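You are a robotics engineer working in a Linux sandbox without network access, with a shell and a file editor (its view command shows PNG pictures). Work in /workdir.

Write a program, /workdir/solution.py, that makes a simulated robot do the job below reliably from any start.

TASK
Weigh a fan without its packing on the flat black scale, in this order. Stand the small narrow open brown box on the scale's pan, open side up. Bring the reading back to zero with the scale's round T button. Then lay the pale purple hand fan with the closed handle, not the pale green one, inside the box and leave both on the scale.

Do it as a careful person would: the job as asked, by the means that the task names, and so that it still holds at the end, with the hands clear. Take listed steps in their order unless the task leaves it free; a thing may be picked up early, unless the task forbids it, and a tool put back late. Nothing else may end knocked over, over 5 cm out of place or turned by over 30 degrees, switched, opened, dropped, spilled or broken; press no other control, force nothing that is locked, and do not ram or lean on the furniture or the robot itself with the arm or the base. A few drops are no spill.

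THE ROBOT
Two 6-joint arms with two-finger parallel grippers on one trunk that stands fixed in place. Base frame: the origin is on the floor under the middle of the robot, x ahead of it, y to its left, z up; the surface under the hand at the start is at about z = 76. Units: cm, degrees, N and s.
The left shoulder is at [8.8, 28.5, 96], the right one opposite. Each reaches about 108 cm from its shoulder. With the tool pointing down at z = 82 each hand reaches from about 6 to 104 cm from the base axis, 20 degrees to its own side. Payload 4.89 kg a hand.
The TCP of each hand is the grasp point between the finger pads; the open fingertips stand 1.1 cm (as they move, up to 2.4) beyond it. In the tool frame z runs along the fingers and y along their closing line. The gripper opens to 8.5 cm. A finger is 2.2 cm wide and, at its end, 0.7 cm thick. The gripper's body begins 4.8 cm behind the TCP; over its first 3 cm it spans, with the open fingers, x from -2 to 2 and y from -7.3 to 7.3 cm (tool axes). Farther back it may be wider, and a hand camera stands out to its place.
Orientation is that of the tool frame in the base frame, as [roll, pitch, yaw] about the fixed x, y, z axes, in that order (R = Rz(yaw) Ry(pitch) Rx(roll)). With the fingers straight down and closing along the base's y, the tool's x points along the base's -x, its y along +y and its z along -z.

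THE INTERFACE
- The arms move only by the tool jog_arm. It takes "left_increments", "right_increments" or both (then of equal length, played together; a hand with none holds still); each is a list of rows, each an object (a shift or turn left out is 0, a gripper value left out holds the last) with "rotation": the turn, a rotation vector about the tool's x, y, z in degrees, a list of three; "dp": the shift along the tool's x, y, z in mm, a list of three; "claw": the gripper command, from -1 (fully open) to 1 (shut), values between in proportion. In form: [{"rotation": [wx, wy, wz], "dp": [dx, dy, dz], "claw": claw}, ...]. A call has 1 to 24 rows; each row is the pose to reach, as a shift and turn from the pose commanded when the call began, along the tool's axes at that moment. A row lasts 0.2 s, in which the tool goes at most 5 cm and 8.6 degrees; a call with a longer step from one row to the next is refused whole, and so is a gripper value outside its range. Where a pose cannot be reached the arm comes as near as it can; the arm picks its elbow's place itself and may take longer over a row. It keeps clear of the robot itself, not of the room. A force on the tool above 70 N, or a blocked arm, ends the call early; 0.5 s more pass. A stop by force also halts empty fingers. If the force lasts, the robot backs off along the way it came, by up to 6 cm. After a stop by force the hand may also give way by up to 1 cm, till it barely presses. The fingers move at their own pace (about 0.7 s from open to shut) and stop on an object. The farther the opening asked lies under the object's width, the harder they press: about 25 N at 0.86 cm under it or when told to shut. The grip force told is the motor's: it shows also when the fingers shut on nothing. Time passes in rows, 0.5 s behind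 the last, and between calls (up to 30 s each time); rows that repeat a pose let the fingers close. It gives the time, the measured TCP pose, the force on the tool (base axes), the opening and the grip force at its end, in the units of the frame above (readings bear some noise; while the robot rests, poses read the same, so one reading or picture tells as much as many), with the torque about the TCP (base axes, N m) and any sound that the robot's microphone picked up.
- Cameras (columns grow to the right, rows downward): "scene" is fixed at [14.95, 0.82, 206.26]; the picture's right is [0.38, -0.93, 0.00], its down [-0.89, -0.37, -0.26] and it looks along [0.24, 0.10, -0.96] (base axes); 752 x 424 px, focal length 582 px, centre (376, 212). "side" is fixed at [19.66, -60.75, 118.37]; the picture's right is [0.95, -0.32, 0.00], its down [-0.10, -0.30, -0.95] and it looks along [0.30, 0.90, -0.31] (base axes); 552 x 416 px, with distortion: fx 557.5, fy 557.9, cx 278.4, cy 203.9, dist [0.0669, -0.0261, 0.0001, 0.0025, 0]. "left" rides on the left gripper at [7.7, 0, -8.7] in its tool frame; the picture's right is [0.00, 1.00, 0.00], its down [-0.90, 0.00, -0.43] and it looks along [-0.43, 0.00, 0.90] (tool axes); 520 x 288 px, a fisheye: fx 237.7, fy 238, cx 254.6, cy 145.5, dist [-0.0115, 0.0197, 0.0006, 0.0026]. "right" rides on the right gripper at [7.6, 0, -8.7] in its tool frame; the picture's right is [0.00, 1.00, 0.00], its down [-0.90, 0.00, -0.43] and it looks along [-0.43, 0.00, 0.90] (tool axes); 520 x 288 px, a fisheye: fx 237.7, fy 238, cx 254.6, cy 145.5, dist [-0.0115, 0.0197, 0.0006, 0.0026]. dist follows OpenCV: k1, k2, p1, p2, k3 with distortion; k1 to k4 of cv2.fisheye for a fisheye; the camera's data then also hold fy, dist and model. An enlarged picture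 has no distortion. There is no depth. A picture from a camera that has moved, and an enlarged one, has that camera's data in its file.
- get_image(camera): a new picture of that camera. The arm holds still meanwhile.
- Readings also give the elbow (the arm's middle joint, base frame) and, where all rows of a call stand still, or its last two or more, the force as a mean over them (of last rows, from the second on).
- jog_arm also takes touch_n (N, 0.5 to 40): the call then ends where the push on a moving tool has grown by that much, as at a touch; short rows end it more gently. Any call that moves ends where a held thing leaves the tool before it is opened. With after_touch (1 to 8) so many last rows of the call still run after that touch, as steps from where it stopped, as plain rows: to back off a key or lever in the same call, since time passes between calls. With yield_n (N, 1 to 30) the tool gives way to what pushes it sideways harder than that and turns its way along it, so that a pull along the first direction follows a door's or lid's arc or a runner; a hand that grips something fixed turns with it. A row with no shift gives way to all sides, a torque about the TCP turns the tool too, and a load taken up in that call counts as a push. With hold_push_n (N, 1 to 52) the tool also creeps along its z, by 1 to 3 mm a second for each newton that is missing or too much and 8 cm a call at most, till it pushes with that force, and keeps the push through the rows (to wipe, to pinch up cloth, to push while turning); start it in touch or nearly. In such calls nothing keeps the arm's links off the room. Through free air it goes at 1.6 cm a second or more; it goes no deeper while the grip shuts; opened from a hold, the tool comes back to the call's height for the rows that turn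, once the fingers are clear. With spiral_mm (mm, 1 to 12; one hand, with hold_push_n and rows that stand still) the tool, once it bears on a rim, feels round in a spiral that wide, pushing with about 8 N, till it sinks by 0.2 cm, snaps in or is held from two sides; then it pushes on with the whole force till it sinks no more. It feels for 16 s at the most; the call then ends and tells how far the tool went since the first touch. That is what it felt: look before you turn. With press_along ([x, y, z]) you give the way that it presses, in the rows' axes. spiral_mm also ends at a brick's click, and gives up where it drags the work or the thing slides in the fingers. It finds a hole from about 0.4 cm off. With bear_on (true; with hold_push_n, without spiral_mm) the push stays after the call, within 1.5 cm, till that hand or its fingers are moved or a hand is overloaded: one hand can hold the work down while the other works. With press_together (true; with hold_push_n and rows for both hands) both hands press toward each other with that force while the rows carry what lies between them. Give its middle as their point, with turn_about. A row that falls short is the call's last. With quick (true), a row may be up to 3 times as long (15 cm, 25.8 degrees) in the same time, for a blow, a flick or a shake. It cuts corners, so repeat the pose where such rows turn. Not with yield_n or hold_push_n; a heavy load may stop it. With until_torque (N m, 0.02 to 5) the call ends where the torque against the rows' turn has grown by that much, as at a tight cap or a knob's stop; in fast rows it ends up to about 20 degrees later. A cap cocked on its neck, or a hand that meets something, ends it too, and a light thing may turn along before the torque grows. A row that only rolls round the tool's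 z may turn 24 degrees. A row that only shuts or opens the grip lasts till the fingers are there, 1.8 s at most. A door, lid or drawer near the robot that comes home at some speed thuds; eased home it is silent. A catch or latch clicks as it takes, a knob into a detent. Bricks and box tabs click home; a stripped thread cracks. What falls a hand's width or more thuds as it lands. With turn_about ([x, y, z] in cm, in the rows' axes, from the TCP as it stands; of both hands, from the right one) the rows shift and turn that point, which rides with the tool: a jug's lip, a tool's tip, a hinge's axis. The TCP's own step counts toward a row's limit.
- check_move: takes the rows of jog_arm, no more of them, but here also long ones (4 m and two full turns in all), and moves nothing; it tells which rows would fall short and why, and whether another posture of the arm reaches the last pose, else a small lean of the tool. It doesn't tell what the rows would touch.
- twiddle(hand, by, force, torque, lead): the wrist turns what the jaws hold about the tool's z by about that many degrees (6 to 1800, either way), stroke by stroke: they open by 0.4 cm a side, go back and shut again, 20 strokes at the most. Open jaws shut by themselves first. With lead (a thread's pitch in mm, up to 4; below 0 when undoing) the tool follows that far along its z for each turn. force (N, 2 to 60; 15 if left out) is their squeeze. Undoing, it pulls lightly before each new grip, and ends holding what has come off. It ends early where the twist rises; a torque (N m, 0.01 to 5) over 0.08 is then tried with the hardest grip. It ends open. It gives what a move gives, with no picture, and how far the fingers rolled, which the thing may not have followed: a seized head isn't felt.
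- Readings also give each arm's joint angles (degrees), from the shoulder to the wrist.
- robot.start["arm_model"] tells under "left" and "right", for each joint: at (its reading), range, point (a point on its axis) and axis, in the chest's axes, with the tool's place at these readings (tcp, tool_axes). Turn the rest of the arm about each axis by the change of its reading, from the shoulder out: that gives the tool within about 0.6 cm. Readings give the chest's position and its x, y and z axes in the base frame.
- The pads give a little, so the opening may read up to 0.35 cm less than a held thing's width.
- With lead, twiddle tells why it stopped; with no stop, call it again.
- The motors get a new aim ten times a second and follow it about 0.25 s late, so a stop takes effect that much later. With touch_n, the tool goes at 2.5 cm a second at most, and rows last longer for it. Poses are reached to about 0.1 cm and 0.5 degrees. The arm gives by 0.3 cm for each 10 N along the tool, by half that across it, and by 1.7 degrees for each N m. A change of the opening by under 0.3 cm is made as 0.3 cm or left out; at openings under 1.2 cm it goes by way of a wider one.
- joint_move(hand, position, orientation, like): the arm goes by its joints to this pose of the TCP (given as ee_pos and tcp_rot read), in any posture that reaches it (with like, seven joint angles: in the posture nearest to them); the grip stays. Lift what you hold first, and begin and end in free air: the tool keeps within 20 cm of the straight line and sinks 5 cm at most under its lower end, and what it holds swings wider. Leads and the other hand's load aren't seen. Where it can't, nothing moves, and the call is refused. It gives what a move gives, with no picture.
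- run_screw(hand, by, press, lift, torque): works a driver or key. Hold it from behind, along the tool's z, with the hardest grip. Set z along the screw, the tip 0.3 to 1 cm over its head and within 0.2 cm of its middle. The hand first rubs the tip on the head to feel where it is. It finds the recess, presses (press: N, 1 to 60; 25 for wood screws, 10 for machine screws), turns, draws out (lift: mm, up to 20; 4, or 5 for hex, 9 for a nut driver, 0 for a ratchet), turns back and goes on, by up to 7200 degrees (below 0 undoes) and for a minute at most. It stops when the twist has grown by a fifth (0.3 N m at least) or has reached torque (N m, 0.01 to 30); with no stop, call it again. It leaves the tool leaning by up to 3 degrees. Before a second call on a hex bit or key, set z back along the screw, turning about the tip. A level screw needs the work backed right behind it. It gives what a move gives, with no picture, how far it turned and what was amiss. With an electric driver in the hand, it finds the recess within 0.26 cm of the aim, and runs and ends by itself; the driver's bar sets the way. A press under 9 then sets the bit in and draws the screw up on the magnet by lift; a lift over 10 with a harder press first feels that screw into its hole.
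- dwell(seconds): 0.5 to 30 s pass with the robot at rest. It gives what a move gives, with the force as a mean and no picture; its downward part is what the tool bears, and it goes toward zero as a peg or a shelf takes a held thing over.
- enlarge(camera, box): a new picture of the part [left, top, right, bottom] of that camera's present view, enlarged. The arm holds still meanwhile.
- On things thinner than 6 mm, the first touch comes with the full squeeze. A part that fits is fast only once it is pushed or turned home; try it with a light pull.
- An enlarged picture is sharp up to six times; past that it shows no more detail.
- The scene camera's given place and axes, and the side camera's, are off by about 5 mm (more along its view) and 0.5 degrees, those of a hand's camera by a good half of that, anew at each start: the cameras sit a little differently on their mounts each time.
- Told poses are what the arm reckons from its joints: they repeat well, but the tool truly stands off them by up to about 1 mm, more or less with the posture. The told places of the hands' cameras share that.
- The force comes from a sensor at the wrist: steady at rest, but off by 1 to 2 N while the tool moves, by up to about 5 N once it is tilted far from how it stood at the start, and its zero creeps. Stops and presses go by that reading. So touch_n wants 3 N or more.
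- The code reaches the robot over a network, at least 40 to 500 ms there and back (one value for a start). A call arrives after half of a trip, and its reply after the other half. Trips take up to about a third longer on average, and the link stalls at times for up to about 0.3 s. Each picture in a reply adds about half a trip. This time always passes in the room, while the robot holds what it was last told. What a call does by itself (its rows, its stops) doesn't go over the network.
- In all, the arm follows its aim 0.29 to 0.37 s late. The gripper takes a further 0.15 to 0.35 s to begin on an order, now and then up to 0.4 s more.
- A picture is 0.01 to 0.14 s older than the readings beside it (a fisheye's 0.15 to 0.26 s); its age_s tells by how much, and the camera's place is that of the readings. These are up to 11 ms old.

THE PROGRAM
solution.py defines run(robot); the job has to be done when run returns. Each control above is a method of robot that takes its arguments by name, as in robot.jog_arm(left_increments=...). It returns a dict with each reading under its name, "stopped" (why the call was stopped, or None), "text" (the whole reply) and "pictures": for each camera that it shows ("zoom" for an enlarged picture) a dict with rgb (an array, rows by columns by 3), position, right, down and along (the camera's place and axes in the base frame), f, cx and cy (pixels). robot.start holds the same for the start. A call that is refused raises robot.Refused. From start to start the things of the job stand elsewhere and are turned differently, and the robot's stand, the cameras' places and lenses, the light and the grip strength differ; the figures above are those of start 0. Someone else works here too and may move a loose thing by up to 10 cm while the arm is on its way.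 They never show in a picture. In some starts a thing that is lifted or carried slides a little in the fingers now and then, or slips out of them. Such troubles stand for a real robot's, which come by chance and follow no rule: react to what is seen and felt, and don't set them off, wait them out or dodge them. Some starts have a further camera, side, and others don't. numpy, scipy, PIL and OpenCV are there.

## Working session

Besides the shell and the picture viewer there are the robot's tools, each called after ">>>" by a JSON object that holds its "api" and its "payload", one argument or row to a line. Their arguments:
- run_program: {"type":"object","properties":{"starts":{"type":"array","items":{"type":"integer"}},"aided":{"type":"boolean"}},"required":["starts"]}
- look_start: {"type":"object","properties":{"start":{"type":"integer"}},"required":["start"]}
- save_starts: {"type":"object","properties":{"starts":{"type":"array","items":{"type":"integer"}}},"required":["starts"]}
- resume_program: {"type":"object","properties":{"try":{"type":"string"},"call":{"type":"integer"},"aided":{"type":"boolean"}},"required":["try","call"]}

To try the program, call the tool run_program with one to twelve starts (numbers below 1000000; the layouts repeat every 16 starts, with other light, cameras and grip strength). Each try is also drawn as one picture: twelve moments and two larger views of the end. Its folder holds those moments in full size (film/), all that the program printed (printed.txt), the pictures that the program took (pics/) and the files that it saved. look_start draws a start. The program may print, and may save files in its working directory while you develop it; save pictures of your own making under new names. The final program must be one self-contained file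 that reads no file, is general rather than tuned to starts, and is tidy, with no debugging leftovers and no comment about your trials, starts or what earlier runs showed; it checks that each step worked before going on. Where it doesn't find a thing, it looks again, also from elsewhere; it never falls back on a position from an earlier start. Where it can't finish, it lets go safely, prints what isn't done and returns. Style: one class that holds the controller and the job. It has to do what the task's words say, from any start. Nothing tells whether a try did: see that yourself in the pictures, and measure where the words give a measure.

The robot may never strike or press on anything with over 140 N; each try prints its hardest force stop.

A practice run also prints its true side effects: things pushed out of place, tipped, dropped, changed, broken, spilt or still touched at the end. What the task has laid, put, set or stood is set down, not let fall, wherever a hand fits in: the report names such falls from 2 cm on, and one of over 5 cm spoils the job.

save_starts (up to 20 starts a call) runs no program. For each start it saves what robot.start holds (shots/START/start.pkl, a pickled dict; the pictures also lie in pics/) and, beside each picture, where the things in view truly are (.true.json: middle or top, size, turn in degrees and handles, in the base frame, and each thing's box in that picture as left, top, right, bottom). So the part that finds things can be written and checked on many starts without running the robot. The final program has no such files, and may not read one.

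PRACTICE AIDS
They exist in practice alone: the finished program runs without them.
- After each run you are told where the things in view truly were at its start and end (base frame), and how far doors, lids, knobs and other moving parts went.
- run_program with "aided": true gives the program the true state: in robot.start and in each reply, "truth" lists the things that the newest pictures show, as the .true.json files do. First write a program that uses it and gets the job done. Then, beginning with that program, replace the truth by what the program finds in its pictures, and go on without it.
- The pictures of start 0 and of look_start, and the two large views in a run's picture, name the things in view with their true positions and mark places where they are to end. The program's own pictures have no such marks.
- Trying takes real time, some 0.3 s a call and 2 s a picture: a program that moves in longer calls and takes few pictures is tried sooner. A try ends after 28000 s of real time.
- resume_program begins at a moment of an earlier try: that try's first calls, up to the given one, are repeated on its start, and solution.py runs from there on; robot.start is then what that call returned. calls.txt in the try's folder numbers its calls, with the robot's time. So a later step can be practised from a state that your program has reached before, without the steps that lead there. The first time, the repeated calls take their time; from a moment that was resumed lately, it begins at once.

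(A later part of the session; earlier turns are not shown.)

```bash
cd /workdir && cat > tools_truth.py <<'E'
import json,glob,pickle
def truth(s):
    out={}
    for f in sorted(glob.glob(f'shots/{s}/pics/*.true.json')):
        for t in json.load(open(f))['things']:
            key=(t['name'],tuple(t.get('centre',t.get('top'))))
            out[key]=t
    return list(out.values())
if __name__=='__main__':
  for s in range(16):
    st=pickle.load(open(f'shots/{s}/start.pkl','rb'))
    print('==',s,st['left_ee_pos'],st['left_tcp_rot'],st['right_ee_pos'],st['right_tcp_rot'],st['chest position'],list(st['pictures']))
    for c,p in st['pictures'].items(): print('    cam',c,p['position'],p['along'],p['f'],p['rgb'].shape,p.get('model'))
    for t in sorted(truth(s),key=lambda t:t['name']):
        print('  ',t['name'],t.get('centre',t.get('top')),t.get('size'),t.get('yaw'),t.get('tilt'),t.get('foot_top_z'))
E
python3 tools_truth.py
```

```text
== 0 [56.08, 38.66, 100.87] [-180.0, 0.0, -180.0] [55.4, -8.37, 102.24] [-180.0, 0.0, -180.0] [0.01, -0.0, 96.01] ['scene', 'right', 'left', 'side']
    cam scene [ 14.95   0.82 206.26] [ 0.2441  0.0999 -0.9646] 582.5 (424, 752, 3) None
    cam right [ 47.79  -8.34 111.02] [ 4.299e-01  4.000e-04 -9.028e-01] 237.7 (288, 520, 3) fisheye
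    cam left [ 48.43  38.7  109.59] [ 4.298e-01 -2.000e-04 -9.029e-01] 237.7 (288, 520, 3) fisheye
    cam side [ 19.66 -60.75 118.37] [ 0.302   0.8999 -0.3147] 557.5 (416, 552, 3) radial
   air tester switch [60.6, 70.0, 81.1] None None None None
   bench scale [59.0, 0.0, 76.9] [17.0, 22.0, 1.8] -90.0 0 [76.0, 77.8]
   bench scale pan [60.8, 0.0, 77.8] [14.6, 14.0] -90.0 None None
   bench scale tare button [50.4, -5.5, 77.9] None None None None
   fan box [40.5, 31.7, 79.5] [7.4, 17.6, 7.0] 80.0 0 [76.0, 83.0]
   fan box [40.5, 31.7, 76.1] [7.0, 17.2] 80.0 None None
   finished fan [61.0, 17.6, 79.2] [15.5, 5.4, 6.4] -176.0 0 [76.0, 82.4]
   finished fan [59.0, 34.0, 79.2] [15.5, 5.4, 6.4] 180.0 0 [76.0, 82.4]
   green fan power button [55.1, 34.0, 79.4] None None None None
   handle cover [56.1, 34.0, 79.0] [9.8, 2.9, 0.9] 180.0 0 [78.5, 79.4]
   handle cover [58.1, 17.4, 79.0] [9.8, 2.9, 0.9] -176.0 0 [78.5, 79.4]
   ink pad [64.0, -35.0, 76.8] [11.0, 14.4, 1.6] -90.0 0 [76.0, 77.6]
   lot card [53.0, -20.0, 76.1] [12.7, 7.6, 0.2] -90.0 0 [76.0, 76.2]
   purple fan power button [57.1, 17.4, 79.4] None None None None
   rubber stamp [66.0, -17.0, 79.9] [6.2, 3.2, 7.8] -90.0 0 [76.0, 83.8]
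   vane wheel [71.0, 53.0, 98.5] None None None None
== 1 [63.62, 39.33, 109.08] [-180.0, 0.0, -180.0] [54.62, -12.7, 106.19] [-180.0, 0.1, 179.9] [0.01, -0.0, 96.0] ['scene', 'right', 'left', 'side']
    cam scene [ 21.35  16.6  179.19] [ 0.2939 -0.0606 -0.9539] 582.5 (424, 752, 3) None
    cam right [ 46.97 -12.68 114.98] [ 4.319e-01 -2.000e-04 -9.019e-01] 237.7 (288, 520, 3) fisheye
    cam left [ 55.94  39.36 117.85] [ 4.305e-01 -1.000e-04 -9.026e-01] 237.7 (288, 520, 3) fisheye
    cam side [120.64  -8.95 127.84] [-0.8557  0.2743 -0.4388] 530.5 (416, 552, 3) radial
   air tester switch [65.6, 65.0, 81.1] None None None None
   bench scale [64.0, -5.0, 76.9] [17.0, 22.0, 1.8] -90.0 0 [76.0, 77.8]
   bench scale pan [65.8, -5.0, 77.8] [14.6, 14.0] -90.0 None None
   bench scale tare button [55.4, -10.5, 77.9] None None None None
   fan box [36.2, 34.6, 79.5] [7.4, 17.6, 7.0] 25.0 0 [76.0, 83.0]
   fan box [36.2, 34.6, 76.1] [7.0, 17.2] 25.0 None None
   finished fan [66.0, 12.6, 79.2] [15.5, 5.4, 6.4] -176.0 0 [76.0, 82.4]
   finished fan [64.0, 29.0, 79.2] [15.5, 5.4, 6.4] 180.0 0 [76.0, 82.4]
   green fan power button [60.1, 29.0, 79.4] None None None None
   handle cover [61.1, 29.0, 79.0] [9.8, 2.9, 0.9] 180.0 0 [78.5, 79.4]
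   handle cover [63.1, 12.4, 79.0] [9.8, 2.9, 0.9] -176.0 0 [78.5, 79.4]
   lot card [58.0, -25.0, 76.1] [12.7, 7.6, 0.2] -90.0 0 [76.0, 76.2]
   purple fan power button [62.1, 12.4, 79.4] None None None None
   rubber stamp [71.0, -22.0, 79.9] [6.2, 3.2, 7.8] -90.0 0 [76.0, 83.8]
   vane wheel [76.0, 48.0, 98.5] None None None None
   zero key [53.8, 64.5, 78.5] None None None None
== 2 [55.58, 46.99, 108.82] [180.0, 0.0, 180.0] [55.95, -2.84, 107.05] [179.9, 0.1, 180.0] [-0.0, 0.02, 95.98] ['scene', 'right', 'left', 'side']
    cam scene [ 27.88  15.2  175.4 ] [ 0.2307  0.0229 -0.9728] 532.9 (424, 752, 3) None
    cam right [ 48.34  -2.8  115.82] [ 4.315e-01  7.000e-04 -9.021e-01] 237.7 (288, 520, 3) fisheye
    cam left [ 47.94  47.07 117.57] [ 4.302e-01 -4.000e-04 -9.027e-01] 237.7 (288, 520, 3) fisheye
    cam side [  9.05  89.75 107.94] [ 0.4791 -0.8455 -0.2358] 507.1 (416, 552, 3) radial
   air tester switch [65.6, 70.0, 81.1] None None None None
   bench scale [64.0, 0.0, 76.9] [17.0, 22.0, 1.8] -90.0 0 [76.0, 77.8]
   bench scale pan [65.8, 0.0, 77.8] [14.6, 14.0] -90.0 None None
   bench scale tare button [55.4, -5.5, 77.9] None None None None
   count key [53.8, 73.6, 78.5] None None None None
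   fan box [45.1, 37.4, 79.5] [7.4, 17.6, 7.0] -156.0 0 [76.0, 83.0]
   fan box [45.1, 37.4, 76.1] [7.0, 17.2] -156.0 None None
   finished fan [66.0, 17.6, 79.2] [15.5, 5.4, 6.4] -176.0 0 [76.0, 82.4]
   finished fan [64.0, 34.0, 79.2] [15.5, 5.4, 6.4] 180.0 0 [76.0, 82.4]
   green fan power button [60.1, 34.0, 79.4] None None None None
   handle cover [61.1, 34.0, 79.0] [9.8, 2.9, 0.9] 180.0 0 [78.5, 79.4]
   handle cover [63.1, 17.4, 79.0] [9.8, 2.9, 0.9] -176.0 0 [78.5, 79.4]
   lot card [58.0, -20.0, 76.1] [12.7, 7.6, 0.2] -90.0 0 [76.0, 76.2]
   rubber stamp [71.0, -17.0, 79.9] [6.2, 3.2, 7.8] -90.0 0 [76.0, 83.8]
   vane wheel [76.0, 53.0, 98.5] None None None None
   zero key [53.8, 69.5, 78.5] None None None None
== 3 [54.06, 14.89, 105.21] [179.9, 0.0, 179.9] [64.85, -36.71, 111.31] [-179.8, 0.0, 180.0] [0.01, -0.0, 96.02] ['scene', 'right', 'left', 'side']
    cam scene [ 10.6  -16.42 172.1 ] [ 0.3875  0.0447 -0.9208] 416.8 (424, 752, 3) None
    cam right [ 57.26 -36.71 120.1 ] [ 0.43   -0.0019 -0.9028] 237.7 (288, 520, 3) fisheye
    cam left [ 46.46  14.89 113.96] [ 4.310e-01  8.000e-04 -9.023e-01] 237.7 (288, 520, 3) fisheye
    cam side [ 97.41  51.04 109.18] [-0.6094 -0.7589 -0.2295] 556.8 (416, 552, 3) radial
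   bench scale [64.0, -5.0, 76.9] [17.0, 22.0, 1.8] -90.0 0 [76.0, 77.8]
   bench scale pan [65.8, -5.0, 77.8] [14.6, 14.0] -90.0 None None
   bench scale tare button [55.4, -10.5, 77.9] None None None None
   fan box [35.1, -6.3, 79.5] [7.4, 17.6, 7.0] 2.0 0 [76.0, 83.0]
   fan box [35.1, -6.3, 76.1] [7.0, 17.2] 2.0 None None
   finished fan [66.0, 12.6, 79.2] [15.5, 5.4, 6.4] -176.0 0 [76.0, 82.4]
   finished fan [64.0, 29.0, 79.2] [15.5, 5.4, 6.4] 180.0 0 [76.0, 82.4]
   handle cover [63.1, 12.4, 79.0] [9.8, 2.9, 0.9] -176.0 0 [78.5, 79.4]
   handle cover [61.1, 29.0, 79.0] [9.8, 2.9, 0.9] 180.0 0 [78.5, 79.4]
   ink pad [69.0, -40.0, 76.8] [11.0, 14.4, 1.6] -90.0 0 [76.0, 77.6]
   lot card [58.0, -25.0, 76.1] [12.7, 7.6, 0.2] -90.0 0 [76.0, 76.2]
   purple fan power button [62.1, 12.4, 79.4] None None None None
   rubber stamp [71.0, -22.0, 79.9] [6.2, 3.2, 7.8] -90.0 0 [76.0, 83.8]
   vane wheel [76.0, 48.0, 98.5] None None None None
== 4 [53.66, 45.52, 108.82] [-180.0, 0.0, 180.0] [55.68, -6.26, 105.83] [-180.0, 0.0, 180.0] [0.0, -0.02, 96.0] ['scene', 'right', 'left', 'side']
    cam scene [ 70.58  16.9  180.73] [-0.2765 -0.0671 -0.9587] 462.6 (424, 752, 3) None
    cam right [ 48.03  -6.25 114.57] [ 0.4304  0.0016 -0.9027] 237.7 (288, 520, 3) fisheye
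    cam left [ 46.01  45.59 117.55] [ 0.4306  0.0013 -0.9025] 237.7 (288, 520, 3) fisheye
    cam side [127.52  -3.13 126.67] [-0.8844  0.2031 -0.4203] 547.7 (416, 552, 3) radial
   air tester switch [70.6, 65.0, 81.1] None None None None
   bench scale [69.0, -5.0, 76.9] [17.0, 22.0, 1.8] -90.0 0 [76.0, 77.8]
   bench scale pan [70.8, -5.0, 77.8] [14.6, 14.0] -90.0 None None
   bench scale tare button [60.4, -10.5, 77.9] None None None None
   fan box [36.5, 32.0, 79.5] [7.4, 17.6, 7.0] -152.0 0 [76.0, 83.0]
   fan box [36.5, 32.0, 76.1] [7.0, 17.2] -152.0 None None
   finished fan [71.0, 12.6, 79.2] [15.5, 5.4, 6.4] -176.0 0 [76.0, 82.4]
   finished fan [69.0, 29.0, 79.2] [15.5, 5.4, 6.4] 180.0 0 [76.0, 82.4]
   green fan power button [65.1, 29.0, 79.4] None None None None
   handle cover [68.1, 12.4, 79.0] [9.8, 2.9, 0.9] -176.0 0 [78.5, 79.4]
   handle cover [66.1, 29.0, 79.0] [9.8, 2.9, 0.9] 180.0 0 [78.5, 79.4]
   lot card [63.0, -25.0, 76.1] [12.7, 7.6, 0.2] -90.0 0 [76.0, 76.2]
   purple fan power button [67.1, 12.4, 79.4] None None None None
   rubber stamp [76.0, -22.0, 79.9] [6.2, 3.2, 7.8] -90.0 0 [76.0, 83.8]
   vane wheel [81.0, 48.0, 98.5] None None None None
   zero key [58.8, 64.5, 78.5] None None None None
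== 5 [59.79, 22.25, 105.89] [180.0, 0.0, -180.0] [62.09, -28.41, 101.08] [-180.0, -0.1, -180.0] [0.02, -0.01, 96.01] ['scene', 'right', 'left', 'side']
    cam scene [ 18.28 -11.39 168.62] [ 0.3581  0.0588 -0.9318] 399.9 (424, 752, 3) None
    cam right [ 54.43 -28.43 109.86] [ 0.429   0.0013 -0.9032] 237.7 (288, 520, 3) fisheye
    cam left [ 52.1   22.24 114.65] [ 0.4307 -0.     -0.9026] 237.7 (288, 520, 3) fisheye
    cam side [ 40.2   74.28 110.23] [ 0.0555 -0.9733 -0.2229] 513.1 (416, 552, 3) radial
   bench scale [64.0, -5.0, 76.9] [17.0, 22.0, 1.8] -90.0 0 [76.0, 77.8]
   bench scale pan [65.8, -5.0, 77.8] [14.6, 14.0] -90.0 None None
   bench scale tare button [55.4, -10.5, 77.9] None None None None
   box lid [91.0, 17.0, 77.0] [7.9, 18.1, 2.0] -90.0 0 [76.0, 78.0]
   fan box [39.4, -0.1, 79.5] [7.4, 17.6, 7.0] 134.0 0 [76.0, 83.0]
   fan box [39.4, -0.1, 76.1] [7.0, 17.2] 134.0 None None
   finished fan [66.0, 12.6, 79.2] [15.5, 5.4, 6.4] -176.0 0 [76.0, 82.4]
   finished fan [64.0, 29.0, 79.2] [15.5, 5.4, 6.4] 180.0 0 [76.0, 82.4]
   green fan power button [60.1, 29.0, 79.4] None None None None
   handle cover [61.1, 29.0, 79.0] [9.8, 2.9, 0.9] 180.0 0 [78.5, 79.4]
   handle cover [63.1, 12.4, 79.0] [9.8, 2.9, 0.9] -176.0 0 [78.5, 79.4]
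   ink pad [69.0, -40.0, 76.8] [11.0, 14.4, 1.6] -90.0 0 [76.0, 77.6]
   lot card [58.0, -25.0, 76.1] [12.7, 7.6, 0.2] -90.0 0 [76.0, 76.2]
   purple fan power button [62.1, 12.4, 79.4] None None None None
   rubber stamp [71.0, -22.0, 79.9] [6.2, 3.2, 7.8] -90.0 0 [76.0, 83.8]
   vane wheel [76.0, 48.0, 98.5] None None None None
== 6 [57.54, 28.41, 106.28] [-180.0, 0.1, 180.0] [59.15, -24.18, 106.04] [-180.0, 0.0, -180.0] [-0.01, 0.01, 95.99] ['scene', 'right', 'left', 'side']
    cam scene [ 29.09  -1.01 172.28] [ 0.2565  0.0207 -0.9663] 423.9 (424, 752, 3) None
    cam right [ 51.54 -24.18 114.8 ] [ 4.311e-01  8.000e-04 -9.023e-01] 237.7 (288, 520, 3) fisheye
    cam left [ 49.92  28.43 115.03] [ 4.328e-01  5.000e-04 -9.015e-01] 237.7 (288, 520, 3) fisheye
    cam side [ 15.72 -66.56 119.69] [ 0.3979  0.8648 -0.3062] 540.0 (416, 552, 3) radial
   bench scale [69.0, -5.0, 76.9] [17.0, 22.0, 1.8] -90.0 0 [76.0, 77.8]
   bench scale pan [70.8, -5.0, 77.8] [14.6, 14.0] -90.0 None None
   bench scale tare button [60.4, -10.5, 77.9] None None None None
   fan box [44.7, 17.2, 79.5] [7.4, 17.6, 7.0] 65.0 0 [76.0, 83.0]
   fan box [44.7, 17.2, 76.1] [7.0, 17.2] 65.0 None None
   finished fan [71.0, 12.6, 79.2] [15.5, 5.4, 6.4] -176.0 0 [76.0, 82.4]
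   finished fan [69.0, 29.0, 79.2] [15.5, 5.4, 6.4] 180.0 0 [76.0, 82.4]
   handle cover [66.1, 29.0, 79.0] [9.8, 2.9, 0.9] 180.0 0 [78.5, 79.4]
   handle cover [68.1, 12.4, 79.0] [9.8, 2.9, 0.9] -176.0 0 [78.5, 79.4]
   ink pad [74.0, -40.0, 76.8] [11.0, 14.4, 1.6] -90.0 0 [76.0, 77.6]
   lot card [63.0, -25.0, 76.1] [12.7, 7.6, 0.2] -90.0 0 [76.0, 76.2]
   rubber stamp [76.0, -22.0, 79.9] [6.2, 3.2, 7.8] -90.0 0 [76.0, 83.8]
== 7 [62.14, 48.09, 102.14] [180.0, 0.0, 180.0] [55.07, -10.52, 110.87] [-180.0, 0.0, 180.0] [-0.01, 0.01, 95.99] ['scene', 'right', 'left', 'side']
    cam scene [ 57.8   26.83 180.53] [-0.1768 -0.1659 -0.9702] 573.5 (424, 752, 3) None
    cam right [ 47.43 -10.49 119.64] [ 4.293e-01  6.000e-04 -9.031e-01] 237.7 (288, 520, 3) fisheye
    cam left [ 54.5   48.15 110.9 ] [ 4.296e-01  3.000e-04 -9.030e-01] 237.7 (288, 520, 3) fisheye
    cam side [110.82 -27.46 124.52] [-0.7532  0.5138 -0.4107] 521.1 (416, 552, 3) radial
   air tester switch [65.6, 70.0, 81.1] None None None None
   bench scale [64.0, 0.0, 76.9] [17.0, 22.0, 1.8] -90.0 0 [76.0, 77.8]
   bench scale pan [65.8, 0.0, 77.8] [14.6, 14.0] -90.0 None None
   bench scale tare button [55.4, -5.5, 77.9] None None None None
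   count key [53.8, 73.6, 78.5] None None None None
   fan box [34.0, 26.5, 79.5] [7.4, 17.6, 7.0] -125.0 0 [76.0, 83.0]
   fan box [34.0, 26.5, 76.1] [7.0, 17.2] -125.0 None None
   finished fan [66.0, 17.6, 79.2] [15.5, 5.4, 6.4] -176.0 0 [76.0, 82.4]
   finished fan [64.0, 34.0, 79.2] [15.5, 5.4, 6.4] 180.0 0 [76.0, 82.4]
   green fan power button [60.0, 34.0, 79.4] None None None None
   handle cover [61.1, 34.0, 79.0] [9.8, 2.9, 0.9] -180.0 0 [78.5, 79.4]
   lot card [58.0, -20.0, 76.1] [12.7, 7.6, 0.2] -90.0 0 [76.0, 76.2]
   rubber stamp [71.0, -17.0, 79.9] [6.2, 3.2, 7.8] -90.0 0 [76.0, 83.8]
   tally counter [55.0, 72.0, 77.1] [8.0, 5.6, 2.2] -90.0 0 [76.0, 78.2]
   vane wheel [76.0, 53.0, 98.5] None None None None
   zero key [53.8, 69.5, 78.5] None None None None
== 8 [53.65, 29.54, 102.72] [-180.0, 0.0, 180.0] [58.21, -17.48, 102.04] [179.9, 0.0, 179.9] [0.01, -0.01, 96.01] ['scene', 'right', 'left', 'side']
    cam scene [ 15.39  17.06 175.31] [ 0.2852 -0.1279 -0.9499] 425.2 (424, 752, 3) None
    cam right [ 50.62 -17.47 110.81] [ 4.291e-01  5.000e-04 -9.033e-01] 237.7 (288, 520, 3) fisheye
    cam left [ 46.04  29.56 111.47] [ 4.296e-01 -1.000e-04 -9.030e-01] 237.7 (288, 520, 3) fisheye
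    cam side [ 19.8  83.1 128.5] [ 0.2079 -0.8525 -0.4796] 514.8 (416, 552, 3) radial
   bench scale [64.0, -10.0, 76.9] [17.0, 22.0, 1.8] -90.0 0 [76.0, 77.8]
   bench scale pan [65.8, -10.0, 77.8] [14.6, 14.0] -90.0 None None
   bench scale tare button [55.4, -15.5, 77.9] None None None None
   fan box [38.4, 27.1, 79.5] [7.4, 17.6, 7.0] 66.0 0 [76.0, 83.0]
   fan box [38.4, 27.1, 76.1] [7.0, 17.2] 66.0 None None
   finished fan [66.0, 7.6, 79.2] [15.5, 5.4, 6.4] -176.0 0 [76.0, 82.4]
   finished fan [64.0, 24.0, 79.2] [15.5, 5.4, 6.4] 180.0 0 [76.0, 82.4]
   green fan power button [60.1, 24.0, 79.4] None None None None
   handle cover [61.1, 24.0, 79.0] [9.8, 2.9, 0.9] 180.0 0 [78.5, 79.4]
   handle cover [63.1, 7.4, 79.0] [9.8, 2.9, 0.9] -176.0 0 [78.5, 79.4]
   ink pad [69.0, -45.0, 76.8] [11.0, 14.4, 1.6] -90.0 0 [76.0, 77.6]
   lot card [58.0, -30.0, 76.1] [12.7, 7.6, 0.2] -90.0 0 [76.0, 76.2]
   purple fan power button [62.1, 7.4, 79.4] None None None None
   rubber stamp [71.0, -27.0, 79.9] [6.2, 3.2, 7.8] -90.0 0 [76.0, 83.8]
   vane wheel [76.0, 43.0, 98.5] None None None None
   zero key [53.8, 59.5, 78.5] None None None None
== 9 [65.51, 27.99, 101.18] [180.0, 0.0, -180.0] [54.46, -13.16, 110.51] [179.9, 0.0, 179.9] [0.0, 0.01, 96.01] ['scene', 'right', 'left', 'side']
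    cam scene [ 14.21   3.33 170.49] [ 0.3512  0.0032 -0.9363] 421.9 (424, 752, 3) None
    cam right [ 46.83 -13.14 119.31] [ 4.301e-01  7.000e-04 -9.027e-01] 237.7 (288, 520, 3) fisheye
    cam left [ 57.88  28.06 109.93] [ 4.298e-01  4.000e-04 -9.030e-01] 237.7 (288, 520, 3) fisheye
    cam side [105.31 -38.1  121.45] [-0.6834  0.5816 -0.4412] 498.3 (416, 552, 3) radial
   bench scale [64.0, 0.0, 76.9] [17.0, 22.0, 1.8] -90.0 0 [76.0, 77.8]
   bench scale pan [65.8, 0.0, 77.8] [14.6, 14.0] -90.0 None None
   bench scale tare button [55.4, -5.5, 77.9] None None None None
   box lid [91.0, 22.0, 77.0] [7.9, 18.1, 2.0] -90.0 0 [76.0, 78.0]
   fan box [37.5, 5.9, 79.5] [7.4, 17.6, 7.0] -111.0 0 [76.0, 83.0]
   fan box [37.5, 5.9, 76.1] [7.0, 17.2] -111.0 None None
   finished fan [66.0, 17.6, 79.2] [15.5, 5.4, 6.4] -176.0 0 [76.0, 82.4]
   finished fan [64.0, 34.0, 79.2] [15.5, 5.4, 6.4] 180.0 0 [76.0, 82.4]
   green fan power button [60.1, 34.0, 79.4] None None None None
   handle cover [61.1, 34.0, 79.0] [9.8, 2.9, 0.9] 180.0 0 [78.5, 79.4]
   handle cover [63.1, 17.4, 79.0] [9.8, 2.9, 0.9] -176.0 0 [78.5, 79.4]
   ink pad [69.0, -35.0, 76.8] [11.0, 14.4, 1.6] -90.0 0 [76.0, 77.6]
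   lot card [58.0, -20.0, 76.1] [12.7, 7.6, 0.2] -90.0 0 [76.0, 76.2]
   purple fan power button [62.1, 17.4, 79.4] None None None None
   rubber stamp [71.0, -17.0, 79.9] [6.2, 3.2, 7.8] -90.0 0 [76.0, 83.8]
   vane wheel [76.0, 53.0, 98.5] None None None None
== 10 [56.49, 21.28, 109.31] [180.0, 0.0, -180.0] [49.95, -25.45, 107.47] [180.0, 0.0, 179.9] [0.01, 0.01, 96.0] ['scene', 'right', 'left', 'side']
    cam scene [ 25.31  -8.07 171.4 ] [ 0.2871  0.0552 -0.9563] 400.9 (424, 752, 3) None
    cam right [ 42.35 -25.41 116.23] [ 0.4303 -0.002  -0.9027] 237.7 (288, 520, 3) fisheye
    cam left [ 48.9   21.3  118.07] [ 0.4305 -0.0023 -0.9026] 237.7 (288, 520, 3) fisheye
    cam side [ 71.01  72.57 113.54] [-0.2709 -0.9258 -0.2635] 550.1 (416, 552, 3) radial
   bench scale [69.0, -5.0, 76.9] [17.0, 22.0, 1.8] -90.0 0 [76.0, 77.8]
   bench scale pan [70.8, -5.0, 77.8] [14.6, 14.0] -90.0 None None
   bench scale tare button [60.4, -10.5, 77.9] None None None None
   fan box [41.6, 1.4, 79.5] [7.4, 17.6, 7.0] 161.0 0 [76.0, 83.0]
   fan box [41.6, 1.4, 76.1] [7.0, 17.2] 161.0 None None
   finished fan [71.0, 12.6, 79.2] [15.5, 5.4, 6.4] -176.0 0 [76.0, 82.4]
   finished fan [69.0, 29.0, 79.2] [15.5, 5.4, 6.4] 180.0 0 [76.0, 82.4]
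   handle cover [66.1, 29.0, 79.0] [9.8, 2.9, 0.9] 180.0 0 [78.5, 79.4]
   handle cover [68.1, 12.4, 79.0] [9.8, 2.9, 0.9] -176.0 0 [78.5, 79.4]
   ink pad [74.0, -40.0, 76.8] [11.0, 14.4, 1.6] -90.0 0 [76.0, 77.6]
   lot card [63.0, -25.0, 76.1] [12.7, 7.6, 0.2] -90.0 0 [76.0, 76.2]
   purple fan power button [67.1, 12.4, 79.4] None None None None
   rubber stamp [76.0, -22.0, 79.9] [6.2, 3.2, 7.8] -90.0 0 [76.0, 83.8]
== 11 [67.66, 23.02, 102.5] [-180.0, 0.0, -180.0] [63.84, -42.3, 104.64] [-180.0, 0.0, -180.0] [0.0, -0.01, 96.0] ['scene', 'right', 'left', 'side']
    cam scene [ 37.78 -13.95 178.83] [ 0.1528  0.1314 -0.9795] 471.7 (424, 752, 3) None
    cam right [ 56.21 -42.26 113.43] [ 0.4306 -0.0015 -0.9026] 237.7 (288, 520, 3) fisheye
    cam left [ 60.08  23.06 111.27] [ 0.4305 -0.001  -0.9025] 237.7 (288, 520, 3) fisheye
    cam side [114.91 -46.22 126.9 ] [-0.7829  0.4667 -0.4115] 484.2 (416, 552, 3) radial
   bench scale pan [65.8, -10.0, 77.8] [14.6, 14.0] -90.0 None None
   bench scale tare button [55.4, -15.5, 77.9] None None None None
   box lid [91.0, 12.0, 77.0] [7.9, 18.1, 2.0] -90.0 0 [76.0, 78.0]
   fan box [41.9, -9.0, 79.5] [7.4, 17.6, 7.0] 75.0 0 [76.0, 83.0]
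   fan box [41.9, -9.0, 76.1] [7.0, 17.2] 75.0 None None
   fan impeller [69.0, 24.0, 78.3] None None None None
   finished fan [66.0, 7.6, 79.2] [15.5, 5.4, 6.4] -176.0 0 [76.0, 82.4]
   finished fan [64.0, 24.0, 79.2] [15.5, 5.4, 6.4] 180.0 0 [76.0, 82.4]
   green fan power button [60.0, 24.0, 79.4] None None None None
   handle cover [61.1, 24.0, 79.0] [9.8, 2.9, 0.9] -180.0 0 [78.5, 79.4]
   handle cover [63.1, 7.4, 79.0] [9.8, 2.9, 0.9] -176.0 0 [78.5, 79.4]
   ink pad [69.0, -45.0, 76.8] [11.0, 14.4, 1.6] -90.0 0 [76.0, 77.6]
   lot card [58.0, -30.0, 76.1] [12.7, 7.6, 0.2] -90.0 0 [76.0, 76.2]
   purple fan power button [62.1, 7.4, 79.4] None None None None
   rubber stamp [71.0, -27.0, 79.9] [6.2, 3.2, 7.8] -90.0 0 [76.0, 83.8]
   vane wheel [76.0, 43.0, 98.5] None None None None
== 12 [65.97, 35.03, 109.55] [180.0, 0.1, 179.9] [58.03, -15.0, 102.63] [179.9, -0.1, -180.0] [-0.01, 0.01, 96.0] ['scene', 'right', 'left', 'side']
    cam scene [ 25.45   4.49 179.33] [ 0.2415 -0.0042 -0.9704] 367.1 (424, 752, 3) None
    cam right [ 50.38 -14.98 111.46] [ 4.280e-01 -3.000e-04 -9.038e-01] 237.7 (288, 520, 3) fisheye
    cam left [ 58.26  35.05 118.33] [ 0.4305 -0.0017 -0.9026] 237.7 (288, 520, 3) fisheye
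    cam side [124.32  33.81 123.26] [-0.8668 -0.315  -0.3866] 557.5 (416, 552, 3) radial
   air tester switch [70.6, 65.0, 81.1] None None None None
   bench scale [69.0, -5.0, 76.9] [17.0, 22.0, 1.8] -90.0 0 [76.0, 77.8]
   bench scale pan [70.8, -5.0, 77.8] [14.6, 14.0] -90.0 None None
   bench scale tare button [60.4, -10.5, 77.9] None None None None
   fan box [36.6, 12.4, 79.5] [7.4, 17.6, 7.0] -171.0 0 [76.0, 83.0]
   fan box [36.6, 12.4, 76.1] [7.0, 17.2] -171.0 None None
   finished fan [71.0, 12.6, 79.2] [15.5, 5.4, 6.4] -176.0 0 [76.0, 82.4]
   finished fan [69.0, 29.0, 79.2] [15.5, 5.4, 6.4] 180.0 0 [76.0, 82.4]
   green fan power button [65.1, 29.0, 79.4] None None None None
   handle cover [66.1, 29.0, 79.0] [9.8, 2.9, 0.9] 180.0 0 [78.5, 79.4]
   handle cover [68.1, 12.4, 79.0] [9.8, 2.9, 0.9] -176.0 0 [78.5, 79.4]
   ink pad [74.0, -40.0, 76.8] [11.0, 14.4, 1.6] -90.0 0 [76.0, 77.6]
   lot card [63.0, -25.0, 76.1] [12.7, 7.6, 0.2] -90.0 0 [76.0, 76.2]
   purple fan power button [67.1, 12.4, 79.4] None None None None
   rubber stamp [76.0, -22.0, 79.9] [6.2, 3.2, 7.8] -90.0 0 [76.0, 83.8]
   vane wheel [81.0, 48.0, 98.5] None None None None
== 13 [51.82, 21.44, 110.79] [-180.0, 0.0, -180.0] [52.25, -20.4, 111.3] [179.9, 0.1, 179.9] [0.01, -0.0, 96.03] ['scene', 'right', 'left', 'side']
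    cam scene [ 24.6    9.14 173.22] [ 0.2321 -0.0567 -0.971 ] 407.6 (424, 752, 3) None
    cam right [ 44.64 -20.38 120.09] [ 0.4326  0.0013 -0.9016] 237.7 (288, 520, 3) fisheye
    cam left [ 44.26  21.44 119.55] [ 0.432   0.001  -0.9019] 237.7 (288, 520, 3) fisheye
    cam side [ 30.8  -78.92 107.21] [ 0.2015  0.9667 -0.1577] 522.2 (416, 552, 3) radial
   bench scale [69.0, -5.0, 76.9] [17.0, 22.0, 1.8] -90.0 0 [76.0, 77.8]
   bench scale pan [70.8, -5.0, 77.8] [14.6, 14.0] -90.0 None None
   bench scale tare button [60.4, -10.5, 77.9] None None None None
   fan box [39.3, 12.5, 79.5] [7.4, 17.6, 7.0] -28.0 0 [76.0, 83.0]
   fan box [39.3, 12.5, 76.1] [7.0, 17.2] -28.0 None None
   finished fan [71.0, 12.6, 79.2] [15.5, 5.4, 6.4] -176.0 0 [76.0, 82.4]
   finished fan [69.0, 29.0, 79.2] [15.5, 5.4, 6.4] 180.0 0 [76.0, 82.4]
   handle cover [66.1, 29.0, 79.0] [9.8, 2.9, 0.9] 180.0 0 [78.5, 79.4]
   handle cover [68.1, 12.4, 79.0] [9.8, 2.9, 0.9] -176.0 0 [78.5, 79.4]
   ink pad [74.0, -40.0, 76.8] [11.0, 14.4, 1.6] -90.0 0 [76.0, 77.6]
   lot card [63.0, -25.0, 76.1] [12.7, 7.6, 0.2] -90.0 0 [76.0, 76.2]
   rubber stamp [76.0, -22.0, 79.9] [6.2, 3.2, 7.8] -90.0 0 [76.0, 83.8]
   vane wheel [81.0, 48.0, 98.5] None None None None
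== 14 [63.2, 36.09, 101.93] [180.0, 0.0, -180.0] [58.52, -14.84, 104.25] [-180.0, 0.0, 180.0] [0.02, 0.01, 96.01] ['scene', 'right', 'left', 'side']
    cam scene [ 33.58   4.59 180.86] [ 0.1208  0.0431 -0.9917] 504.2 (424, 752, 3) None
    cam right [ 50.88 -14.83 113.06] [ 0.4307 -0.0013 -0.9025] 237.7 (288, 520, 3) fisheye
    cam left [ 55.53  36.1  110.7 ] [ 0.4304 -0.0025 -0.9027] 237.7 (288, 520, 3) fisheye
    cam side [ -2.46 121.2  113.65] [ 0.4051 -0.8911 -0.2044] 557.5 (416, 552, 3) radial
   air tester switch [60.6, 60.0, 81.1] None None None None
   bench scale [59.0, -10.0, 76.9] [17.0, 22.0, 1.8] -90.0 0 [76.0, 77.8]
   bench scale pan [60.8, -10.0, 77.8] [14.6, 14.0] -90.0 None None
   bench scale tare button [50.4, -15.5, 77.9] None None None None
   fan box [33.4, 29.3, 79.5] [7.4, 17.6, 7.0] -65.0 0 [76.0, 83.0]
   fan box [33.4, 29.3, 76.1] [7.0, 17.2] -65.0 None None
   finished fan [61.0, 7.6, 79.2] [15.5, 5.4, 6.4] -176.0 0 [76.0, 82.4]
   finished fan [59.0, 24.0, 79.2] [15.5, 5.4, 6.4] 180.0 0 [76.0, 82.4]
   green fan power button [55.1, 24.0, 79.4] None None None None
   handle cover [56.1, 24.0, 79.0] [9.8, 2.9, 0.9] 180.0 0 [78.5, 79.4]
   handle cover [58.1, 7.4, 79.0] [9.8, 2.9, 0.9] -176.0 0 [78.5, 79.4]
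   lot card [53.0, -30.0, 76.1] [12.7, 7.6, 0.2] -90.0 0 [76.0, 76.2]
   purple fan power button [57.1, 7.4, 79.4] None None None None
   rubber stamp [66.0, -27.0, 79.9] [6.2, 3.2, 7.8] -90.0 0 [76.0, 83.8]
   vane wheel [71.0, 43.0, 98.5] None None None None
   zero key [48.8, 59.5, 78.5] None None None None
== 15 [53.15, 45.29, 104.61] [180.0, 0.1, 180.0] [59.77, -13.2, 105.63] [180.0, 0.0, 180.0] [0.02, 0.01, 96.01] ['scene', 'right', 'left', 'side']
    cam scene [ 41.44  12.07 179.94] [ 0.0773  0.0406 -0.9962] 523.6 (424, 752, 3) None
    cam right [ 52.14 -13.22 114.46] [ 4.294e-01  3.000e-04 -9.032e-01] 237.7 (288, 520, 3) fisheye
    cam left [ 45.52  45.21 113.38] [ 0.4314  0.0011 -0.9022] 237.7 (288, 520, 3) fisheye
    cam side [117.03  62.1  117.2 ] [-0.7671 -0.5716 -0.2913] 543.0 (416, 552, 3) radial
   air tester switch [70.6, 70.0, 81.1] None None None None
   bench scale [69.0, 0.0, 76.9] [17.0, 22.0, 1.8] -90.0 0 [76.0, 77.8]
   bench scale pan [70.8, 0.0, 77.8] [14.6, 14.0] -90.0 None None
   bench scale tare button [60.4, -5.5, 77.9] None None None None
   count key [58.8, 73.6, 78.5] None None None None
   fan box [41.5, 31.4, 79.5] [7.4, 17.6, 7.0] -66.0 0 [76.0, 83.0]
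   fan box [41.5, 31.4, 76.1] [7.0, 17.2] -66.0 None None
   finished fan [71.0, 17.6, 79.2] [15.5, 5.4, 6.4] -176.0 0 [76.0, 82.4]
   finished fan [69.0, 34.0, 79.2] [15.5, 5.4, 6.4] 180.0 0 [76.0, 82.4]
   green fan power button [65.1, 34.0, 79.4] None None None None
   handle cover [66.1, 34.0, 79.0] [9.8, 2.9, 0.9] 180.0 0 [78.5, 79.4]
   ink pad [74.0, -35.0, 76.8] [11.0, 14.4, 1.6] -90.0 0 [76.0, 77.6]
   lot card [63.0, -20.0, 76.1] [12.7, 7.6, 0.2] -90.0 0 [76.0, 76.2]
   rubber stamp [76.0, -17.0, 79.9] [6.2, 3.2, 7.8] -90.0 0 [76.0, 83.8]
   vane wheel [81.0, 53.0, 98.5] None None None None
   zero key [58.8, 69.5, 78.5] None None None None
```

```bash
cd /workdir && mkdir -p view && python3 -c "
import pickle,cv2,numpy as np
for g in range(4):
    ims=[]
    for s in range(g*4,g*4+4):
        st=pickle.load(open(f'shots/{s}/start.pkl','rb'))
        im=st['pictures']['scene']['rgb'][:,:,::-1].copy()
        c=np.zeros((480,860,3),np.uint8); c[:im.shape[0],:im.shape[1]]=im[:480,:860]
        cv2.putText(c,str(s),(10,30),0,1,(0,255,255),2)
        ims.append(c)
    cv2.imwrite(f'view/sc{g}.png',np.vstack([np.hstack(ims[:2]),np.hstack(ims[2:])]))
"
```

```text
(no output)
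```

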